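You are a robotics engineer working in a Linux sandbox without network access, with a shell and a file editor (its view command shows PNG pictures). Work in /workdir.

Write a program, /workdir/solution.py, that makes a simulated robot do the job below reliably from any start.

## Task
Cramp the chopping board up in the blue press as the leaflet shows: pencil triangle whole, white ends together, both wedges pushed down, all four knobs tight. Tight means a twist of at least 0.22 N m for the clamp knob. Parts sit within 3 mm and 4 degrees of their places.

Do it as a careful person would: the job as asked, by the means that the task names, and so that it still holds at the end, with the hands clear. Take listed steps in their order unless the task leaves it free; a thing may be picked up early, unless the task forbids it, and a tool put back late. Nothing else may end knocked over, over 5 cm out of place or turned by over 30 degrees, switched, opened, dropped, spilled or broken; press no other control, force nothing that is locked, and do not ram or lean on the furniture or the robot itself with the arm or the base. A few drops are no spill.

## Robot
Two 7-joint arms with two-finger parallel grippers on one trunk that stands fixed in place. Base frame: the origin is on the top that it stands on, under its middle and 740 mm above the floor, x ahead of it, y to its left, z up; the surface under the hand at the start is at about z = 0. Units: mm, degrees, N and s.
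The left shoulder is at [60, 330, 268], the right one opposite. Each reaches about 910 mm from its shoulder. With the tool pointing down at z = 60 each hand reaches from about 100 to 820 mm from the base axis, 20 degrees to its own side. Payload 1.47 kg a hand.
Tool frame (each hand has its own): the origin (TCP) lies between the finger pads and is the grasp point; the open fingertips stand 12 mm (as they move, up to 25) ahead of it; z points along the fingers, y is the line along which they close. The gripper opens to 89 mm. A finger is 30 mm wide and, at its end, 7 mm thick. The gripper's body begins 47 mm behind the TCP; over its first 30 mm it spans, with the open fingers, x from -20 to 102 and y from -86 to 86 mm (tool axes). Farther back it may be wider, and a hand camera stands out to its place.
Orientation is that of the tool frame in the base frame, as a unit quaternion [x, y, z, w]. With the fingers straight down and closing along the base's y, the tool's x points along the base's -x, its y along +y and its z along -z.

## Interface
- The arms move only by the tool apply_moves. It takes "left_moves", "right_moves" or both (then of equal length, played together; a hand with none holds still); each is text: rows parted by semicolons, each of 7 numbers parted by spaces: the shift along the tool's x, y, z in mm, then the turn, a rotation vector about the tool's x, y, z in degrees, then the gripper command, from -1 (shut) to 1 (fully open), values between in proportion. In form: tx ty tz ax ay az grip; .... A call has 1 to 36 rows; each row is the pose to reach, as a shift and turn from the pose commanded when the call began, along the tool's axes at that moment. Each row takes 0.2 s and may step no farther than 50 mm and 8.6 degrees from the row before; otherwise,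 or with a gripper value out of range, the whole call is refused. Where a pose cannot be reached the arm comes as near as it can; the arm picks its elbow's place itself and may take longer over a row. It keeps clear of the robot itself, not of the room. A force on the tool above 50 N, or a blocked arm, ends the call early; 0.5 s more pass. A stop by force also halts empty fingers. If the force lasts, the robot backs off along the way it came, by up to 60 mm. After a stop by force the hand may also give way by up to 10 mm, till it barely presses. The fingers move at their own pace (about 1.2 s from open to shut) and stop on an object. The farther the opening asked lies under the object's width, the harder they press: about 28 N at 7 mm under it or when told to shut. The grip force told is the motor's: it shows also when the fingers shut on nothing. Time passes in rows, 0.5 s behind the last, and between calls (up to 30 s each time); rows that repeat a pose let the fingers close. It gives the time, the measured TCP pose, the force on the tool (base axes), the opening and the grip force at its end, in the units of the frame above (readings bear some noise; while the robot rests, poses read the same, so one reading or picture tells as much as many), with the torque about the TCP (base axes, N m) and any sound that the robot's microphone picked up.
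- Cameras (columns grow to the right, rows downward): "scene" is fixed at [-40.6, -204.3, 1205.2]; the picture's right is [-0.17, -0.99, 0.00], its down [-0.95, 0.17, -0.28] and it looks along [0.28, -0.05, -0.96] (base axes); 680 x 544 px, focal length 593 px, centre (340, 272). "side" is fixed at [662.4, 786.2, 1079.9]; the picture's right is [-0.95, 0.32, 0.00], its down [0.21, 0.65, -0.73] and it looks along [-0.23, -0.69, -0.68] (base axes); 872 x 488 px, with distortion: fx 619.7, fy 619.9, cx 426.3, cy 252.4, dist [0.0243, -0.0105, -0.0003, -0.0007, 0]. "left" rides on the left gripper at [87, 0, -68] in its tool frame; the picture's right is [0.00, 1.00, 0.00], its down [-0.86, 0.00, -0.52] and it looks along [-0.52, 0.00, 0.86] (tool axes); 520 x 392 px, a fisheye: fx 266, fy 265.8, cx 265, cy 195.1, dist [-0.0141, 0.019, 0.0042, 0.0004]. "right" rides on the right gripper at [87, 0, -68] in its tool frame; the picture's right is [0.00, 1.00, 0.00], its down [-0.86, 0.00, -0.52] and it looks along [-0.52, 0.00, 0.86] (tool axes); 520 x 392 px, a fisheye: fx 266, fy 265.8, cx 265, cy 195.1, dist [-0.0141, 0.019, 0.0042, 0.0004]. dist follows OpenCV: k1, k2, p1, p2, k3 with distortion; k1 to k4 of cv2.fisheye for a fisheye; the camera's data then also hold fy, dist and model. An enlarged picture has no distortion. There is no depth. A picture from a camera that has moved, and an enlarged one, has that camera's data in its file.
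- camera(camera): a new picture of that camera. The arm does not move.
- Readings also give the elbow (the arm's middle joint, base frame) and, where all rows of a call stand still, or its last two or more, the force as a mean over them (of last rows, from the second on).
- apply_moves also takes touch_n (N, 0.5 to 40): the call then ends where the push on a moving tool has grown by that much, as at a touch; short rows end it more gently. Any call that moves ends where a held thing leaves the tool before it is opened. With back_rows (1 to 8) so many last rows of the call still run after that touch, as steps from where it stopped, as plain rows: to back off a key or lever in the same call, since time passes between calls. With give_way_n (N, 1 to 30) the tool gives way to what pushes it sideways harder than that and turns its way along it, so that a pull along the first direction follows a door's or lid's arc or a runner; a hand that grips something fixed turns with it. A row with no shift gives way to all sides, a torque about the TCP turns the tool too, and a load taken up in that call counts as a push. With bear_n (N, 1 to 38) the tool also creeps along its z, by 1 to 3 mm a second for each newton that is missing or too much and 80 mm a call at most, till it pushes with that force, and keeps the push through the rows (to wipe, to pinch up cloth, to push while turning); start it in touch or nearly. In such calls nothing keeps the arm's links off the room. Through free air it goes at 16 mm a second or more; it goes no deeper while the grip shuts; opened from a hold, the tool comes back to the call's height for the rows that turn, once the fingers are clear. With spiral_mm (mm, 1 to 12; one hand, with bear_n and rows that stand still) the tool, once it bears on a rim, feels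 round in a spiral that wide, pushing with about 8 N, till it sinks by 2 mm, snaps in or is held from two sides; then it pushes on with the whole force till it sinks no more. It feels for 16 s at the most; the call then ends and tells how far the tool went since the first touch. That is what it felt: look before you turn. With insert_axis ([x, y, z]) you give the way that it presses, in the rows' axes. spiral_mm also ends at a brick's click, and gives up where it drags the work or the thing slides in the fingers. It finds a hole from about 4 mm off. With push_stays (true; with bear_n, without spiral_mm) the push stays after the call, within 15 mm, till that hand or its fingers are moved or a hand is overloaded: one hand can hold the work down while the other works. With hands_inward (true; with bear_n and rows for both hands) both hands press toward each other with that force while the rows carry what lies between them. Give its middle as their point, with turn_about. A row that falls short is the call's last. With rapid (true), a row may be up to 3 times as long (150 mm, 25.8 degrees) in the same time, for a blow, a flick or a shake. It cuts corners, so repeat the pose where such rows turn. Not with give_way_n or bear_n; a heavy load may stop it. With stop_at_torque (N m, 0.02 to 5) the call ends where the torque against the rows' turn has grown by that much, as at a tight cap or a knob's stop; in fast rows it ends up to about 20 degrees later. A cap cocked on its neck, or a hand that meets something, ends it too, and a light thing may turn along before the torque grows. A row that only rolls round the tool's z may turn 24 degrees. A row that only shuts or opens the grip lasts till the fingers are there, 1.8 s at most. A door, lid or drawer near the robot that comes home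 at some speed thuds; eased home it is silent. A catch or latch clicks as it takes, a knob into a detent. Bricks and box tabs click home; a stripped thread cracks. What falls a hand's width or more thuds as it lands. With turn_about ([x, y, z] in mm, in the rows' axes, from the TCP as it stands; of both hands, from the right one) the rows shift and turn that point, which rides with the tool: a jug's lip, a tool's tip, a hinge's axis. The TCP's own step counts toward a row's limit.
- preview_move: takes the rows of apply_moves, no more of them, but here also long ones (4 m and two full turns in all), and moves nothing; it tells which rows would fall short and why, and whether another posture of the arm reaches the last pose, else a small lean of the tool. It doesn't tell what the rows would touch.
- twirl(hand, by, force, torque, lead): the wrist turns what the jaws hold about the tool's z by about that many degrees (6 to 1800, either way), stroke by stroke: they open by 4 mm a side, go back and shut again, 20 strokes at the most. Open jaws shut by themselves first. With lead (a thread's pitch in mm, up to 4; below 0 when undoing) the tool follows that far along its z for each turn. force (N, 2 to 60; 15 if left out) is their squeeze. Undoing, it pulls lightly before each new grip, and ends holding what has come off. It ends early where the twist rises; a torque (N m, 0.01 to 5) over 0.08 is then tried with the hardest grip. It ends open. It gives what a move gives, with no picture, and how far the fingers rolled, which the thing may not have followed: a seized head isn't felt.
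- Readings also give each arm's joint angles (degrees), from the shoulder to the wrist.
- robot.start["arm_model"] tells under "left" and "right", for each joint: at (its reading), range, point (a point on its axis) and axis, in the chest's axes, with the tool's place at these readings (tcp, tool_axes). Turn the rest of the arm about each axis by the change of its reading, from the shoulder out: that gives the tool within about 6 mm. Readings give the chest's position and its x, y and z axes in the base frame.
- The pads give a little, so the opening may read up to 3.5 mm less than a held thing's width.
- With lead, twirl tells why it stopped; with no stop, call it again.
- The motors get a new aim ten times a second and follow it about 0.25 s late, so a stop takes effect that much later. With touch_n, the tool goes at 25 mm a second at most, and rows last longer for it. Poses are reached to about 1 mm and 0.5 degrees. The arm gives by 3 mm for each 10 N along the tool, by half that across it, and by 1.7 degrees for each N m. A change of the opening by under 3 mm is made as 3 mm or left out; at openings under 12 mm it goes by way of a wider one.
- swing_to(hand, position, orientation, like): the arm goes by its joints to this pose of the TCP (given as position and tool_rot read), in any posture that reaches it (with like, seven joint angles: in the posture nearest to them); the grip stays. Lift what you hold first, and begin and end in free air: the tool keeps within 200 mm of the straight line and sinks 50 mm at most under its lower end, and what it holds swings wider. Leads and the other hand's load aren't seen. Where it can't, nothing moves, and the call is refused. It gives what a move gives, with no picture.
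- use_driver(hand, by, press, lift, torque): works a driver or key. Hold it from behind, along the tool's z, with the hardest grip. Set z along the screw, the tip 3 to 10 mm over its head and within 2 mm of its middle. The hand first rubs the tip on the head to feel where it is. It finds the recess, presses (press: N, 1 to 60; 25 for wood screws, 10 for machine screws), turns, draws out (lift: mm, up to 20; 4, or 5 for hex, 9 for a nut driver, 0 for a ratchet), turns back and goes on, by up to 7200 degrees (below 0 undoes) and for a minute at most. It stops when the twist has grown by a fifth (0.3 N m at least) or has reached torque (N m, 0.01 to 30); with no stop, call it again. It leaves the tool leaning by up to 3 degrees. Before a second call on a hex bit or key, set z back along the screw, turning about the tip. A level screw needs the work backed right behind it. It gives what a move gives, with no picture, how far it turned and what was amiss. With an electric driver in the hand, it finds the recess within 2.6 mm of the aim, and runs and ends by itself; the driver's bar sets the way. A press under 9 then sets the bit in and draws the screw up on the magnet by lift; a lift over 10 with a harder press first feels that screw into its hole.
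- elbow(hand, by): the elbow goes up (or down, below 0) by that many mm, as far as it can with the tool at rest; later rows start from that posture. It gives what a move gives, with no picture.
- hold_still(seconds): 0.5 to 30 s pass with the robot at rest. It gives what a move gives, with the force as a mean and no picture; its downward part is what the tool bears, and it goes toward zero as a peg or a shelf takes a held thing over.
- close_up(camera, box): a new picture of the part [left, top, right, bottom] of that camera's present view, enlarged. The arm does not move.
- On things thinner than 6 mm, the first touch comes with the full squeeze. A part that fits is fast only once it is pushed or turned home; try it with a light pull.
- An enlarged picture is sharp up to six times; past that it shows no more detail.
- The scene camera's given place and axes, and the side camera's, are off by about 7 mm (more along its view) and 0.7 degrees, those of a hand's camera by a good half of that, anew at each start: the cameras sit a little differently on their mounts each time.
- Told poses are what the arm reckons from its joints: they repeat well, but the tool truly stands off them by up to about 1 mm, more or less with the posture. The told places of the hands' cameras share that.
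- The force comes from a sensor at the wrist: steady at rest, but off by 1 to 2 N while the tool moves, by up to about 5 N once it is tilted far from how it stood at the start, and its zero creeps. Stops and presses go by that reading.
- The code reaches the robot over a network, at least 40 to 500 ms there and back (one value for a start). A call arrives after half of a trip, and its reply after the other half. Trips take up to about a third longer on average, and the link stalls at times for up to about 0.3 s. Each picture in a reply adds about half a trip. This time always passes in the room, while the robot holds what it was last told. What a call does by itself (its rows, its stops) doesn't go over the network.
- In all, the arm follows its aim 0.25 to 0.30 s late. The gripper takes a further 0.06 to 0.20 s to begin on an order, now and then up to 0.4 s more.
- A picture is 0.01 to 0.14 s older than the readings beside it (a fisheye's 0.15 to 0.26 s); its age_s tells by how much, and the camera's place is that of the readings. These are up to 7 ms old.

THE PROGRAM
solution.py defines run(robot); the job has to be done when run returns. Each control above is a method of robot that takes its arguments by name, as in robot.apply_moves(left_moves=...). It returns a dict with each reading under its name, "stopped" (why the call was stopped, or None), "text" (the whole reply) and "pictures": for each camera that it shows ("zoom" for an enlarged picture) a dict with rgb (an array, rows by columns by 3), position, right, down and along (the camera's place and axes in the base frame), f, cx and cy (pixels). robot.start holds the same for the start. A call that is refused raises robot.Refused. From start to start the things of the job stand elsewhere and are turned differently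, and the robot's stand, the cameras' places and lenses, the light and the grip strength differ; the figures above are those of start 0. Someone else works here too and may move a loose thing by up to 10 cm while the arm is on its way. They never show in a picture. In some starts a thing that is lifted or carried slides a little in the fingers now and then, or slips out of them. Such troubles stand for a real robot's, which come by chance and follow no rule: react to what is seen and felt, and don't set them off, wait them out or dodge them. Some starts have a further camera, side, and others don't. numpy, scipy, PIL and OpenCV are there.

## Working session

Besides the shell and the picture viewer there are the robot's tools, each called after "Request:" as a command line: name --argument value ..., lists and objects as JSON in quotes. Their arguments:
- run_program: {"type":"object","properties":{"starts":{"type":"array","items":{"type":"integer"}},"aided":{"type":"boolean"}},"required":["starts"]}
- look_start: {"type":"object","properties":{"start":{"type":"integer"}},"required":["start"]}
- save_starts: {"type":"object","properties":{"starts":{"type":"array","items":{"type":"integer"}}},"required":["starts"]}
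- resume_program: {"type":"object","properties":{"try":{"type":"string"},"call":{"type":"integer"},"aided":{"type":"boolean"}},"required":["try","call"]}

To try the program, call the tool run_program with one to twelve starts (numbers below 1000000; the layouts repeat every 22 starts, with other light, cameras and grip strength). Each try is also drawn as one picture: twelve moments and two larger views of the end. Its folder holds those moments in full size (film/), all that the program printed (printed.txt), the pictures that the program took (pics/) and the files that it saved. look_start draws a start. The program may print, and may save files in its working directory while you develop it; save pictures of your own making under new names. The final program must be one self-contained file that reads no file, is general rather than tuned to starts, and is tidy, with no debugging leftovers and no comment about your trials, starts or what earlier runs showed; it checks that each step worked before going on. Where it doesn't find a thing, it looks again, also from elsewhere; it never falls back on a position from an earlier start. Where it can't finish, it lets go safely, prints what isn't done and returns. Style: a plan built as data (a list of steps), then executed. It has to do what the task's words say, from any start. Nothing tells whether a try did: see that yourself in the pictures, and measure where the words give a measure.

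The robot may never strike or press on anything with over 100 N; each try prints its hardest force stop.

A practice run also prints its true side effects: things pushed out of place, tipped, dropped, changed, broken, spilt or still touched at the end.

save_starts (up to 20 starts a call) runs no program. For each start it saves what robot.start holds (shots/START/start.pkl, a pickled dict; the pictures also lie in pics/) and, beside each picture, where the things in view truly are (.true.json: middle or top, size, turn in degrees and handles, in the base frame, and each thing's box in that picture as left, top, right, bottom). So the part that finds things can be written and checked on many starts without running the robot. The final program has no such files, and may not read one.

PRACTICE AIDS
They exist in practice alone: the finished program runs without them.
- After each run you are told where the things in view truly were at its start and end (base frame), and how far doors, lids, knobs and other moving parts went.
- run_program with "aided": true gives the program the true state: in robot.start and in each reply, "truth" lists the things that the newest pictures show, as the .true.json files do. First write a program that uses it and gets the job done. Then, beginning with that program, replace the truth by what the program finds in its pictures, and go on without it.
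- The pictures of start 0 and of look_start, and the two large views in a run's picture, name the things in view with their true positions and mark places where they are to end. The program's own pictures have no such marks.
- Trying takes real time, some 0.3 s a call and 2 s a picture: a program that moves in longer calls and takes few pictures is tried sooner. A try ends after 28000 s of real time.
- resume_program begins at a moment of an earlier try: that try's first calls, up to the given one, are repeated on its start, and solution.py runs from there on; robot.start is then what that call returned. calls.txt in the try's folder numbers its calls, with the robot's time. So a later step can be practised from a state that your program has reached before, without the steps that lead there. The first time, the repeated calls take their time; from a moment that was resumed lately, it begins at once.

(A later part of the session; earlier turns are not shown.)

View /workdir/v/m.png

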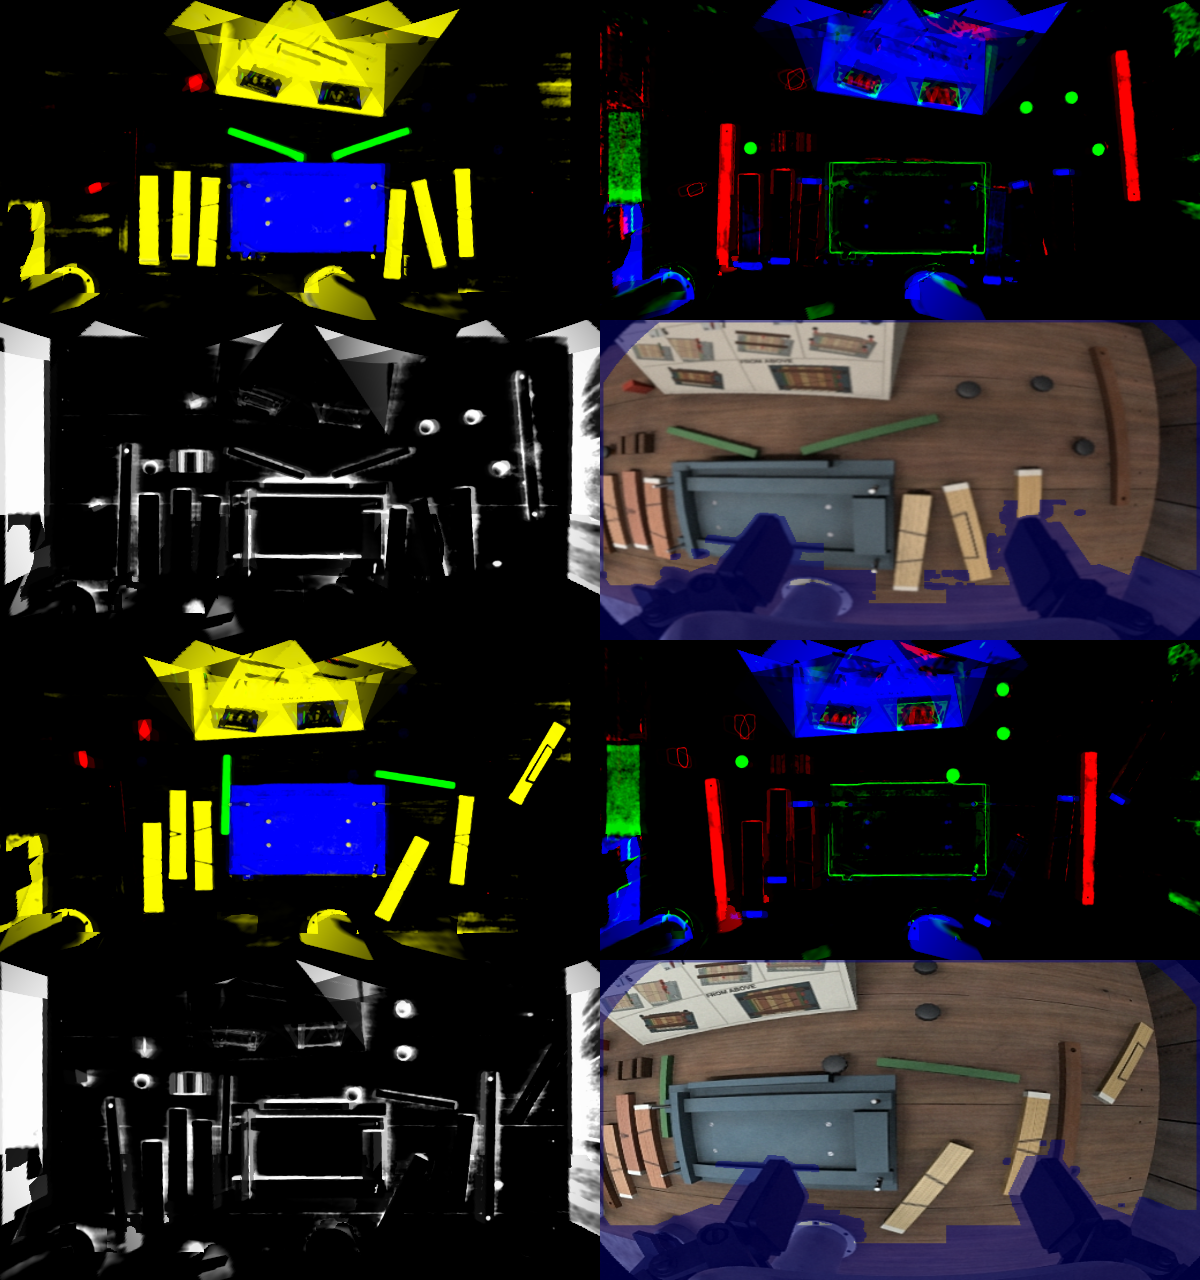

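```bash
cd /workdir; ls; wc -l src/* dev/*
```

```text
dev
mont.py
pics
runs
shots
solution.py
src
start0
truth.json
v
  214 src/a_geo.py
  331 src/b_see.py
   44 dev/cam.py
   29 dev/col.py
   22 dev/e1.py
   30 dev/e2.py
   33 dev/e3.py
   16 dev/e4.py
   79 dev/e5.py
   75 dev/e6.py
   82 dev/e7.py
  106 dev/fitpress.py
    7 dev/fp2.py
   26 dev/off.py
   11 dev/t1.py
   81 dev/x_base.py
 1186 total
```

```bash
cd /workdir; cat src/a_geo.py
```

```text
"""Cramps the chopping board up in the blue press, as the leaflet shows.

Both hand cameras survey the bench and are calibrated on the press. PLAN, at the
end of the file, lists the leaflet's steps; each step fetches its part, looks at
how it lies in the fingers, puts it in place by touch and checks the result.
Units are mm, degrees and N. Poses are 4 x 4 matrices. The press's frame has x
toward its back fence and y toward its side fence, with the origin on the bench.
"""
import itertools
from collections import namedtuple

import cv2
import numpy as np
from numpy.linalg import inv, norm
from scipy.optimize import linear_sum_assignment
from scipy.spatial.transform import Rotation


class Trouble(Exception):
    """Something did not work, so that the step has to be tried again."""


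# ---------------------------------------------------------------- geometry

def pose(shift=(0, 0, 0), turn=(0, 0, 0)):
    matrix = np.eye(4)
    matrix[:3, :3] = cv2.Rodrigues(np.radians(np.array(turn, float)))[0]
    matrix[:3, 3] = shift
    return matrix


def flat(x=0.0, y=0.0, z=0.0, yaw=0.0):
    return pose((x, y, z), (0, 0, yaw))


def turned(x=0.0, y=0.0, z=0.0):
    return pose(turn=(x, y, z))


def moved(matrix, points):
    return np.asarray(points, float) @ matrix[:3, :3].T + matrix[:3, 3]


def turn_of(matrix):
    return Rotation.from_matrix(matrix[:3, :3]).as_rotvec(degrees=True)


def yaw_of(matrix):
    return np.degrees(np.arctan2(matrix[1, 0], matrix[0, 0]))


def tilt_of(matrix):
    return np.degrees(np.arccos(np.clip(matrix[2, 2], -1, 1)))


def unit(vectors):
    return vectors / (norm(vectors, axis=-1, keepdims=True) + 1e-12)


def wrapped(angle):
    return (angle + 180) % 360 - 180


def ramp(value, low, high):
    return np.clip((value - low) / (high - low), 0, 1)


def block(x, y, z, top_x=None, top_y=None):
    """The two end faces of a box, or of a tapered one."""
    def face(xs, ys, height):
        (x0, x1), (y0, y1) = sorted(xs), sorted(ys)
        return [(x0, y0, height), (x1, y0, height), (x1, y1, height), (x0, y1, height)]
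    return np.array([face(x, y, z[0]), face(top_x or x, top_y or y, z[1])], float)


def centred(length, width, height):
    return block((-length / 2, length / 2), (-width / 2, width / 2), (-height / 2, height / 2))


def post(x, y, radius, z, sides=8):
    """The two end faces of an upright cylinder."""
    angles = np.arange(sides) * 2 * np.pi / sides
    return np.array([[(x + radius * np.cos(a), y + radius * np.sin(a), h) for a in angles] for h in z])


class Shape:
    """A body made of convex prisms, with its planes, edges and points on its skin."""

    def __init__(self, prisms, spacing=7.0):
        self.prisms = prisms
        self.corners = np.concatenate([prism.reshape(-1, 3) for prism in prisms])
        self.size = np.ptp(self.corners, axis=0)
        self.radius = norm(self.corners, axis=1).max()
        self.planes, edges, skin = [], [], []
        for low, top in prisms:
            n = len(low)
            faces = [np.array([low[i], low[(i + 1) % n], top[(i + 1) % n], top[i]]) for i in range(n)] + [low, top]
            middle = (low.mean(0) + top.mean(0)) / 2
            normals = unit(np.array([np.cross(f[2] - f[0], f[3] - f[1]) for f in faces]))
            normals *= np.sign([normal @ (f.mean(0) - middle) for normal, f in zip(normals, faces)])[:, None]
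            self.planes.append((normals, np.array([normal @ f[0] for normal, f in zip(normals, faces)])))
            for i in range(n):
                edges += [(low[i], low[(i + 1) % n], normals[i], normals[n]),
                          (top[i], top[(i + 1) % n], normals[i], normals[n + 1]),
                          (low[i], top[i], normals[i], normals[i - 1])]
            for face, normal in zip(faces, normals):
                quads = [face] if len(face) == 4 else [
                    (face[i], face[(i + 1) % n], face.mean(0), face.mean(0)) for i in range(n)]
                for a, b, c, d in quads:
                    s, t = (np.linspace(0, 1, int(norm(side) / spacing) + 2) for side in (b - a, d - a))
                    s, t = (grid.reshape(-1, 1) for grid in np.meshgrid(s, t))
                    points = (1 - t) * (a + s * (b - a)) + t * (d + s * (c - d))
                    skin.append(np.hstack([points, np.tile(normal, (len(points), 1))]))
        self.edges = np.array(edges)
        self.skin, self.skin_normals = np.hsplit(np.concatenate(skin), 2)
        self.points = np.unique(self.skin.round(2), axis=0)

    def distance(self, points):
        """How far points stay from the body at least; below zero inside."""
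        return np.min([(points @ normals.T - offsets).max(-1) for normals, offsets in self.planes], axis=0)

    def hides(self, points, eye):
        hidden = np.zeros(len(points), bool)
        for normals, offsets in self.planes:
            rate = (eye - points) @ normals.T
            share = (offsets - 0.3 - points @ normals.T) / np.where(np.abs(rate) < 1e-9, 1e-9, rate)
            enters = np.where(rate <= -1e-9, share, 0).max(1).clip(0)
            hidden |= enters < np.where(rate > -1e-9, share, 1).min(1).clip(None, 1)
        return hidden


class Thing:
    """A shape somewhere on the bench."""

    def __init__(self, name, kind, shape, at=None):
        self.name, self.kind, self.shape, self.at = name, kind, shape, at
        self.placed = False

    def distance(self, points):
        return self.shape.distance(moved(inv(self.at), points))


# ---------------------------------------------------------------- the things of the job

RAIL_TOP, BOARD_TOP, BAR_TOP, STUD_TOP = 30.0, 50.0, 72.0, 82.0
SIDE_FENCE, BACK_FENCE, STUD_X, STUD_Y = 142.0, 111.0, 75.0, 172.0
STAVE_WIDTHS = (34, 44, 38, 46, 36, 42)
STRIP_WIDTH = 16
STAVE_PLACES = SIDE_FENCE - STRIP_WIDTH - np.cumsum(STAVE_WIDTHS) + np.array(STAVE_WIDTHS) / 2
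PENCIL_TRIANGLE = np.array([(-52, 111), (52, 111), (0, -101)], float)

PRESS = Shape([block((-109.5, 124.5), (-194.5, 194.5), (0, 12)),
               block((60, 90), (-190, 190), (12, RAIL_TOP)),
               block((-90, -60), (-190, 190), (12, RAIL_TOP)),
               block((-105, 105), (SIDE_FENCE, 158), (12, 46)),
               block((BACK_FENCE, 124.5), (-110, 120), (12, 44)),
               block((-56, 56), (-185, -136.5), (12, 48), top_y=(-185, -142.5))]
              + [post(x, y, 3.8, (RAIL_TOP, STUD_TOP)) for x in (-STUD_X, STUD_X) for y in (-STUD_Y, STUD_Y)], 15)
LEAFLET = Shape([block((0, 200), (-210, 210), (0, 262), top_x=(138, 146))], 40)
RACK = Shape([block((-28, 28), (-45, 45), (0, 32))], 15)
STRIP = Shape([centred(200, STRIP_WIDTH, 18)])
BAR = Shape([centred(380, 28, 22)])
WEDGE = Shape([block((-4, 4), (-15, 15), (-30, 30), top_x=(-9, 9))], 5)
KNOB = Shape([post(0, 0, 11.5, (-15, 2), 12), post(0, 0, 17.2, (2, 13), 16)], 6)
STAVES = [Shape([centred(220, width, 20)]) for width in STAVE_WIDTHS]

ARM_BASES = {"left": np.array([60.0, 330.0]), "right": np.array([60.0, -330.0])}
COLUMNS = [Thing("column", "robot", Shape([post(0, 0, radius, (0, height), 12)], 200), flat(x, y))
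           for (x, y), radius, height in [(ARM_BASES["left"], 68, 340), (ARM_BASES["right"], 68, 340),
                                          ((0, 0), 70, 340)]]


def fingertip(opening):
    """How far the fingertips stand ahead of the tool's origin."""
    return float(np.interp(opening, (0, 10, 18, 28, 35, 45, 55, 70, 89),
                           (24.5, 25.1, 25.4, 25.2, 24.7, 23.7, 22, 18.8, 12.5)))


Gripper = namedtuple("Gripper", "fingers points")
GRIPPERS = {}
GRIPPER_BODY = Shape([block((-38, 38), (-53, 53), (-47, -130)), block((20, 106), (-40, 40), (-50, -92)),
                      block((-60, -30), (-35, 35), (-85, -130)), post(0, 0, 55, (-130, -270))], 22)


def gripper(opening):
    """The hand's shape at this opening, in the tool's frame."""
    opening = round(opening)
    if opening not in GRIPPERS:
        tip, prisms = fingertip(opening), []
        for side in (-1, 1):
            def span(inner, outer):
                return side * (opening / 2 + inner), side * (opening / 2 + outer)
            prisms += [block((-15, 15), span(0, 7), (tip, tip - 5.5)),
                       block((-15, 15), span(0, 12.5), (tip - 5.5, tip - 36)),
                       block((-17, 17), span(0, 14), (tip - 36, tip - 64), top_y=span(-8, 42))]
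        fingers = Shape(prisms, 8)
        GRIPPERS[opening] = Gripper(fingers, np.vstack([fingers.points, GRIPPER_BODY.points]))
    return GRIPPERS[opening]


def clearance(points, things, enough=30.0):
    """The least distance between the points and the things, up to what is enough."""
    low, high, least = points.min(0), points.max(0), enough
    for thing in things:
        corners = moved(thing.at, thing.shape.corners)
        near, far = corners.min(0) - least - 0.1, corners.max(0) + least + 0.1
        if least > 0 and ((high < near) | (low > far)).any():
            continue
        close = points[((points > np.minimum(near, corners.min(0))) & (points < np.maximum(far, corners.max(0)))).all(1)]
        if len(close):
            least = min(least, thing.distance(close).min())
    return least
```

```bash
cd /workdir; cat src/b_see.py; cat dev/off.py; cat dev/t1.py
```

```text
# ---------------------------------------------------------------- seeing

class Eye:
    """What is known of one hand's camera: how it sits on its mount, and how it shows the bench's colour."""

    def __init__(self):
        self.mount = np.eye(4)
        self.tint = None

    def learn_tint(self, views):
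        grid = np.stack(np.meshgrid(np.arange(120, 700, 8), np.arange(-850, 350, 8), 0), -1).reshape(-1, 3)
        tints = np.concatenate([view.sample(view.tint, grid[view.shows(grid)]) for view in views])
        self.tint = np.median(tints, axis=0)
        for reach in (0.1, 0.06, 0.04):
            self.tint = tints[norm(tints - self.tint, axis=1) < reach].mean(0)


class View:
    """One picture of a hand's fisheye camera."""

    def __init__(self, picture, eye, tool, opening):
        self.eye, self.tool = eye, tool
        self.rgb = picture["rgb"].astype(np.float32)
        self.focal = np.array([picture["f"], picture.get("fy", picture["f"])])
        self.centre = np.array([picture["cx"], picture["cy"]]) - 0.5
        self.bend = np.r_[np.array(picture["dist"], float)[3::-1], 1.0]
        u, _, v = np.linalg.svd(np.array([picture["right"], picture["down"], picture["along"]], float).T)
        self.told = pose(picture["position"])
        self.told[:3, :3] = u @ v
        self.smooth = cv2.GaussianBlur(self.rgb, (0, 0), 0.6)
        logs = np.log(cv2.GaussianBlur(self.rgb, (0, 0), 1.0) + 4)
        self.light, self.tint = logs.mean(2), logs[..., :2] - logs[..., 1:]
        self.free = self.free_of_hand(opening)
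        self.colours = {}

    @property
    def at(self):
        return self.told @ self.eye.mount

    def lens(self, points):
        """The pixels of points that are given in the camera's frame."""
        off = norm(points[..., :2], axis=-1) + 1e-9
        angle = np.arctan2(off, points[..., 2]).clip(0, 1.5)
        return points[..., :2] * (angle * np.polyval(self.bend, angle ** 2) / off)[..., None] * self.focal + self.centre

    def pixels(self, points):
        return self.lens(moved(inv(self.at), points))

    def free_of_hand(self, opening):
        rows, columns = self.light.shape
        y, x = np.mgrid[:rows, :columns]
        free = (np.hypot(x - self.centre[0], y - self.centre[1]) < 1.08 * self.focal[0]) & (y < 0.885 * rows)
        free &= (x > 2) & (x < columns - 3) & (y > 2)
        hand = np.zeros((rows, columns), np.uint8)
        for prism in gripper(opening).fingers.prisms:
            hull = cv2.convexHull(np.int32(self.pixels(moved(self.tool, prism.reshape(-1, 3)))))
            cv2.fillConvexPoly(hand, hull, 1)
        hand[int(0.83 * rows):, :columns // 2 - 40] = hand[int(0.83 * rows):, columns // 2 + 40:] = 1
        wide = cv2.dilate(hand, np.ones((35, 35), np.uint8)) > 0
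        dark = cv2.dilate(np.uint8(wide & (self.light < np.median(self.light[hand > 0]) + 0.3)), np.ones((5, 5), np.uint8))
        return np.float32(free & (hand == 0) & (dark == 0))

    @staticmethod
    def read(image, pixels):
        """The image's values at any array of pixels."""
        spots = np.float32(pixels).reshape(-1, 2)
        padded = np.vstack([spots, np.zeros((1000 - len(spots) % 1000, 2), np.float32)]).reshape(-1, 1000, 2)
        values = cv2.remap(image, padded, None, cv2.INTER_LINEAR)
        return values.reshape(-1, *image.shape[2:])[:len(spots)].reshape(pixels.shape[:-1] + image.shape[2:])

    def sample(self, image, points):
        return self.read(image, self.pixels(points))

    def shows(self, points):
        return self.sample(self.free, points) > 0.99

    def colour(self, kind):
        """For each pixel, from 0 to 1, how much it looks like that kind of thing."""
        if not self.colours:
            red, yellow = np.moveaxis(self.tint - self.eye.tint.astype(np.float32), 2, 0)
            bench = np.float32((np.hypot(red, yellow) < 0.07) & (self.free > 0))
            weight = bench
            for _ in range(3):
                total, count = (cv2.resize(cv2.GaussianBlur(cv2.resize(image, None, fx=0.125, fy=0.125,
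                                                                       interpolation=cv2.INTER_AREA), (0, 0), 5),
                                           self.light.shape[::-1]) for image in (self.light * weight, weight))
                usual = np.percentile(self.light[bench > 0] if bench.any() else self.light, 40)
                light = self.light - (total + 0.01 * usual) / (count + 0.01)
                weight = np.float32(bench * (np.abs(light + 0.1) < 0.25))
            grey = ramp(np.hypot(red + 0.25, yellow + 0.18), 0.14, 0.07)
            brass = ramp(yellow - np.abs(red), 0.25, 0.4)
            self.colours = {
                "press": ramp(-red, 0.22, 0.33) * ramp(-yellow, 0.08, 0.2) * (1 - 0.7 * grey),
                "leaflet": ramp(np.hypot(red + 0.23, yellow + 0.1), 0.2, 0.13) * ramp(light, 0.15, 0.35),
                "rack": ramp(light, -0.15, -0.45),
                "strip": ramp(-red, 0.22, 0.4) * ramp(yellow, -0.12, 0.0),
                "wedge": ramp(red, 0.25, 0.42),
                "bar": ramp(red + 0.6 * yellow, 0.06, 0.14) * ramp(red, 0.36, 0.26) * ramp(red, 0, 0.06)
                       * ramp(light, 0.35, 0.2),
                "knob": np.maximum(grey * ramp(light, 0.3, 0.1), brass),
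                "brass": brass,
                "stave": ramp(light, 0.15, 0.33) * ramp(np.abs(red + 0.05), 0.33, 0.26),
            }
        return np.float32(self.colours[kind])


def outline(shape, view, at, blockers):
    """Short pieces of the shape's edges that the view shows.

    Returns their middles and directions in the shape's frame, their weights, which side should be
    the brighter one, and the share of the outline that lies in the picture.
    """
    to_camera = inv(view.at) @ at
    eye = inv(to_camera)[:3, 3]
    first, last, normal_a, normal_b = shape.edges.transpose(1, 0, 2)
    sight = unit(eye - (first + last) / 2)
    facing_a, facing_b = (normal_a * sight).sum(1), (normal_b * sight).sum(1)
    crease = (facing_a > 0) & (facing_b > 0) & ((normal_a * normal_b).sum(1) < 0.6)
    used = np.flatnonzero(crease | ((facing_a > 0) != (facing_b > 0)))
    lengths = norm(view.lens(moved(to_camera, first[used])) - view.lens(moved(to_camera, last[used])), axis=1)
    counts = np.clip(np.round(lengths / 7), 1, 60).astype(int)
    edge = np.repeat(used, counts)
    share = np.concatenate([(np.arange(count) + 0.5) / count for count in counts])[:, None]
    middles, directions = first[edge] + share * (last - first)[edge], unit(last - first)[edge]
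    up_a, up_b = normal_a[edge] @ at[2, :3], normal_b[edge] @ at[2, :3]
    underside = np.minimum(up_a, up_b) < -0.7
    weights = np.where(underside, 0.25, 1.0) * np.repeat(np.minimum(lengths / counts / 7, 1), counts)
    brighter = np.where((up_a > up_b)[:, None], -normal_b[edge], -normal_a[edge])
    brighter *= (crease[edge] & (np.abs(up_a - up_b) > 0.6))[:, None]
    open_to_eye = ~shape.hides(middles, eye)
    points = moved(at, middles)
    shown = open_to_eye & view.shows(points)
    for blocker in blockers:
        to_blocker = inv(blocker.at)
        shown &= ~blocker.shape.hides(moved(to_blocker, points), moved(to_blocker, view.at[:3, 3]))
    seen = weights[shown].sum() / max(weights[open_to_eye].sum(), 1e-6)
    return middles[shown], directions[shown], weights[shown], brighter[shown], seen


def find_edges(view, to_camera, pieces, span):
    """Looks across each piece for the picture's edge; returns its pixel, the way across and its contrast."""
    middles, directions, _, brighter, _ = pieces
    pixels = view.lens(moved(to_camera, middles))
    along = unit(view.lens(moved(to_camera, middles + 0.3 * directions)) - pixels)
    across = along[:, ::-1] * (1, -1)
    side = np.sign(((view.lens(moved(to_camera, middles + 0.3 * brighter)) - pixels) * across).sum(1))
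    steps = np.arange(-2 * span - 1.5, 2 * span + 1.51, 0.5)
    line = pixels[:, None] + steps[:, None] * across[:, None]
    profile = np.mean([view.read(view.smooth, line + k * along[:, None]) for k in (-2, -0.7, 0.7, 2)], axis=0)
    change, steps = profile[:, 3:] - profile[:, :-3], steps[:-3] + 0.75
    contrast = norm(change, axis=2) / (norm(profile, axis=2).mean(1, keepdims=True) + 20)
    contrast *= np.where(side[:, None] * change.sum(2) < 0, 0.3, 1)
    peaks = (contrast[:, 1:-1] >= contrast[:, :-2]) & (contrast[:, 1:-1] >= contrast[:, 2:])
    best = 1 + np.argmax(peaks * contrast[:, 1:-1] * np.exp(-0.5 * (steps[1:-1] / span) ** 2), axis=1)
    before, peak, after = (contrast[np.arange(len(best)), best + k] for k in (-1, 0, 1))
    fine = np.clip(0.25 * (after - before) / (np.abs(2 * peak - before - after) + 1e-9), -0.25, 0.25)
    return pixels + (steps[best] + fine)[:, None] * across, across, peak * peaks.any(1)


Fit = namedtuple("Fit", "values support seen")


def align(shape, views, placing, spreads, spans, blockers=()):
    """Fits a shape's edges to the views.

    placing(values, view) gives the shape's pose for that view; spreads tell how far each value may be off.
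    """
    values, spreads = np.zeros(len(spreads)), np.array(spreads, float)
    support = seen = 0.0
    for span in spans:
        marks = []
        for view in views:
            at = placing(values, view)
            pieces = outline(shape, view, at, blockers)
            seen = max(seen, pieces[4])
            if len(pieces[0]) > 2:
                marks.append((view, inv(view.at), pieces[0], pieces[2], *find_edges(view, inv(view.at) @ at, pieces, span)))
        if not marks:
            return Fit(values, 0.0, 0.0)

        def misses(trial):
            return np.concatenate([((view.lens(moved(to_camera @ placing(trial, view), middles)) - found) * across).sum(1)
                                   for view, to_camera, middles, _, found, across, _ in marks])
        weights, contrast = (np.concatenate([mark[k] for mark in marks]) for k in (3, 6))
        miss = misses(values)
        slopes = np.array([(misses(values + 0.01 * step) - miss) / 0.01 for step in np.eye(len(values))]).T
        change = np.zeros(len(values))
        for scale in (span, 0.6 * span, 0.4 * span, 0.3 * span, 0.3 * span):
            trust = weights * contrast ** 2 / (contrast ** 2 + 0.04 ** 2) / (1 + ((miss + slopes @ change) / scale) ** 2)
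            change = -np.linalg.solve(slopes.T @ (slopes * trust[:, None]) + np.diag(spreads ** -2),
                                      slopes.T @ (trust * miss) + values / spreads ** 2)
        values = values + change
        support = np.average(ramp(np.abs(miss + slopes @ change), 1.6, 0.6) * ramp(contrast, 0.015, 0.05), weights=weights)
    return Fit(values, support, seen)


def likeness(kind, shape, at, views, blockers=()):
    """From -1 to 1: how much more the shape's place looks like that kind than its surroundings do."""
    scores, weights = [], []
    points, normals = moved(at, shape.skin), shape.skin_normals @ at[:3, :3].T
    inner = moved(at, shape.skin * (1 - 5 / shape.size))
    for view in views:
        eye = view.at[:3, 3]
        facing = (unit(eye - points) * normals).sum(1).clip(0) * (normals[:, 2] > (0.5 if kind in ("stave", "bar") else -1))
        weight = facing * view.shows(inner)
        for blocker in blockers:
            weight = weight * ~blocker.shape.hides(moved(inv(blocker.at), points), moved(inv(blocker.at), eye))
        if weight.sum() > 0.25 * facing.sum():
            body = np.zeros(view.light.shape, np.uint8)
            for prism in (shape.prisms if len(shape.prisms) > 1 else
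                          [shape.skin[np.abs(shape.skin[:, 0] - x) < 30] for x in np.arange(-180, 181, 45)]):
                if prism.size:
                    cv2.fillConvexPoly(body, cv2.convexHull(np.int32(view.pixels(moved(at, prism.reshape(-1, 3))) + 0.5)), 1)
            ring = cv2.dilate(body, np.ones((11, 11), np.uint8)) > cv2.dilate(body, np.ones((3, 3), np.uint8))
            colour = view.colour(kind)
            around = np.average(colour[ring], weights=view.free[ring] + 1e-6) if ring.any() else 0
            scores.append(np.average(view.sample(colour, inner), weights=weight) - around)
            weights.append(weight.sum() / norm(eye - at[:3, 3]) ** 2)
    return np.average(scores, weights=weights) if scores else None


CELL = 2.5


def plan_view(kind, views, area, height, blockers=()):
    """The kind's colour as seen from straight above, on a level at that height, and how well each cell is seen."""
    x, y = np.meshgrid(np.arange(*area[0], CELL), np.arange(*area[1], CELL), indexing="ij")
    points = np.stack([x, y, np.full(x.shape, height)], -1)
    total, count = np.zeros(x.shape, np.float32), np.zeros(x.shape, np.float32)
    for view in views:
        eye, pixels = view.at[:3, 3], view.pixels(points)
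        weight = view.read(view.free, pixels) * ((eye[2] - height) / norm(points - eye, axis=-1)) ** 8
        for blocker in blockers:
            weight *= ~blocker.shape.hides(moved(inv(blocker.at), points.reshape(-1, 3)),
                                           moved(inv(blocker.at), eye)).reshape(x.shape)
        total += weight * view.read(view.colour(kind), pixels)
        count += weight
    return total / (count + 0.003)


def spot(image, area, patches, yaws, most, apart):
    """The best places of a pattern in a plan view, as (score, x, y, yaw).

    The pattern is a list of patches (x range, y range, weight); a patch counts with its mean.
    """
    reach = int(max(np.hypot(np.abs(xs).max(), np.abs(ys).max()) for xs, ys, _ in patches) / CELL) + 2
    i, j = np.mgrid[-reach:reach + 1, -reach:reach + 1] * CELL
    scores = []
    for yaw in np.radians(yaws):
        x, y = i * np.cos(yaw) + j * np.sin(yaw), j * np.cos(yaw) - i * np.sin(yaw)
        pattern = np.zeros(x.shape, np.float32)
        for xs, ys, weight in patches:
            inside = np.prod([ramp(v - low, -2, 2) * ramp(high - v, -2, 2) for v, (low, high) in ((x, xs), (y, ys))], axis=0)
            pattern += weight * inside / inside.sum()
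        scores.append(cv2.filter2D(image, -1, pattern, borderType=cv2.BORDER_CONSTANT))
    best, yaw_index = np.max(scores, axis=0), np.argmax(scores, axis=0)
    i, j = np.indices(best.shape) * CELL
    found = []
    for _ in range(most):
        peak = np.unravel_index(best.argmax(), best.shape)
        yaw = yaws[yaw_index[peak]]
        found.append((best[peak], area[0][0] + i[peak], area[1][0] + j[peak], yaw))
        c, s, di, dj = np.cos(np.radians(yaw)), np.sin(np.radians(yaw)), i - i[peak], j - j[peak]
        best = np.where((np.abs(di * c + dj * s) < apart[0]) & (np.abs(dj * c - di * s) < apart[1]), -9, best)
    return found


def rectangle(length, width):
    """The pattern of a rectangle that stands out from what is around it."""
    a, b = length / 2, width / 2
    ends = min(0.25, 0.1 + 0.15 * width / length)
    return [((-a, a), (-b, b), 1.0),
            ((-a, a), (b + 2, b + 10), ends - 0.5), ((-a, a), (-b - 10, -b - 2), ends - 0.5),
            ((a + 2, a + 10), (-b, b), -ends), ((-a - 10, -a - 2), (-b, b), -ends)]


def settle(shape, at, views, spans=(5, 3, 2, 1.5), blockers=(), free=False):
    """Refines a pose by its edges: on its level, or freely. Returns the pose and the fit."""
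    def placing(values, _):
        shift, turn = (values[:3], values[3:]) if free else ((*values[:2], 0), (0, 0, values[2]))
        return pose(at[:3, 3] + shift, turn) @ pose(-at[:3, 3]) @ at
    turn = 300 / max(shape.radius, 20)
    fit = align(shape, views, placing, (10, 10, 10, turn, turn, turn) if free else (10, 10, turn), spans, blockers)
    return placing(fit.values, None), fit


def pencil_match(at, views):
    """How well the marks on a stave's top agree with each stave of the board, as it lies and turned end for end."""
    x, y = np.meshgrid(np.arange(-80, 80.1, 1.5), np.arange(-12, 12.1, 1.5), indexing="ij")
    points = moved(at, np.stack([x, y, np.full(x.shape, 10.0)], -1))
    ends = [moved(at, [(side * along, across, 10) for along in (102, 104, 106) for across in (-8, 0, 8)]) for side in (-1, 1)]
    total, count, whiteness = np.zeros(x.shape), np.full(x.shape, 1e-20), np.zeros((2, 2))
    for view in views:
        weight = norm(view.at[:3, 3] - at[:3, 3]) ** -6
        light, shown = np.float32(np.log(view.sample(view.smooth, points).mean(-1) + 4)), view.shows(points)
        paper = cv2.blur(cv2.dilate(light * shown, np.ones((9, 9), np.uint8)), (5, 5))
        total += weight * shown * (paper - light).clip(0, 1)
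        count += weight * shown
        for k, end in enumerate(ends):
            if view.shows(end).all():
                whiteness[k] += weight * np.array([-view.sample(view.tint, end).sum(-1).mean() + view.eye.tint.sum(), 1])
    shown = count > 1e-19
    dark = (total / count)[shown]
    white = ramp(whiteness[:, 0] / (whiteness[:, 1] + 1e-25), 0.1, 0.3) - 0.5 * (whiteness[:, 1] > 0)
    scores = np.zeros((len(STAVES), 2))
    for (k, place), (way, sign) in itertools.product(enumerate(STAVE_PLACES), enumerate((1, -1))):
        spots, nearest = np.stack([sign * x, sign * y + place], -1)[shown], np.inf
        for a, b in zip(PENCIL_TRIANGLE, np.roll(PENCIL_TRIANGLE, 1, axis=0)):
            share = ((spots - a) @ (b - a) / ((b - a) @ (b - a))).clip(0, 1)
            nearest = np.minimum(nearest, norm(spots - a - share[:, None] * (b - a), axis=1))
        line = np.exp(-0.5 * (nearest / 2.5) ** 2)
        if len(dark) > 50:
            scores[k, way] = unit(dark - dark.mean()) @ unit(line - line.mean()) + 0.2 * sign * (white[0] - white[1])
    return scores


def calibrate(eye, views, press, blockers=()):
    """Finds how the camera sits on its mount from views of the press; returns the press's pose and the fit."""
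    def mount_of(values):
        return pose(values[3:6], values[6:])

    def press_of(values):
        return flat(press[0, 3] + values[0], press[1, 3] + values[1], 0, yaw_of(press) + values[2])

    def placing(values, view):
        return view.at @ inv(view.told @ mount_of(values)) @ press_of(values)
    fit = align(PRESS, views, placing, (10, 10, 2, 3, 3, 3, 0.5, 0.5, 0.5), (7, 5, 4, 3, 2, 1.5, 1.5), blockers)
    eye.mount = mount_of(fit.values)
    return press_of(fit.values), fit


import glob,json,sys,time,numpy as np,cv2
from PIL import Image
exec(open('/workdir/src/a_geo.py').read()+open('/workdir/src/b_see.py').read())
np.set_printoptions(precision=2,suppress=True,linewidth=170)
NOM=pose((86.5,0,-68));NOM[:3,:3]=np.array([[0,1,0],[-.856,0,-.517],[-.517,0,.856]]).T
def loadv(f,eye,opening=89):
    d=json.load(open(f.replace('.png','.json')));d['rgb']=np.array(Image.open(f).convert('RGB'))
    T=pose(d['position']);T[:3,:3]=np.array([d['right'],d['down'],d['along']]).T
    return View(d,eye,T@inv(NOM),opening)
def load007(s):
    fs=[f for f in sorted(glob.glob(f'/workdir/runs/007_start{s}/pics/*t.png')) if '000_' not in f]
    E={'left':Eye(),'right':Eye()}
    V=[loadv(f,E['left' if 'left' in f else 'right']) for f in fs]
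    E['right'].learn_tint(V[:3]);E['left'].learn_tint(V[6:8])
    return E,V
def draw(view,items,z=2,gam=.7):
    im=cv2.resize(np.uint8(255*(view.rgb/255)**gam),None,fx=z,fy=z,interpolation=cv2.INTER_CUBIC)
    for shape,at in items:
        m,d,w,_,_=outline(shape,view,at,())
        for p,t,ww in zip(m,d,w):
            a=(view.pixels(moved(at,[p]))[0]+.5)*z-.5
            cv2.circle(im,tuple(np.int32(a*8)),7,(255,255,0) if ww>.3 else (0,255,255),-1,cv2.LINE_AA,3)
    return im
def grid(ims,cols,out='/workdir/v/m.png'):
    ims=list(ims)+[0*ims[0]]*(-len(ims)%cols)
    Image.fromarray(np.vstack([np.hstack(ims[i:i+cols]) for i in range(0,len(ims),cols)])).save(out)
exec(open('/workdir/dev/off.py').read())
A=((0,800),(-1000,500));ims=[]
for s in (0,12):
    E,V=load007(s);S=V[:3]+V[6:8]
    def m(k,h): return plan_view(k,S,A,h)[::-1,::-1]
    t=time.time()
    ims.append(np.uint8(255*np.stack([m('wedge',40)+m('stave',20),m('strip',18)+m('stave',20),m('press',25)],-1).clip(0,1)))
    ims.append(np.uint8(255*np.stack([m('bar',22),m('knob',25),m('leaflet',0)],-1).clip(0,1)))
    ims.append(np.uint8(255*np.stack([m('rack',20)]*3,-1)));print(time.time()-t)
    ims.append(cv2.resize(np.uint8(V[1].rgb*(.5+.5*V[1].free[...,None])+60*(1-V[1].free[...,None])*[0,0,1]),(600,320)))
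grid(ims,2)
```

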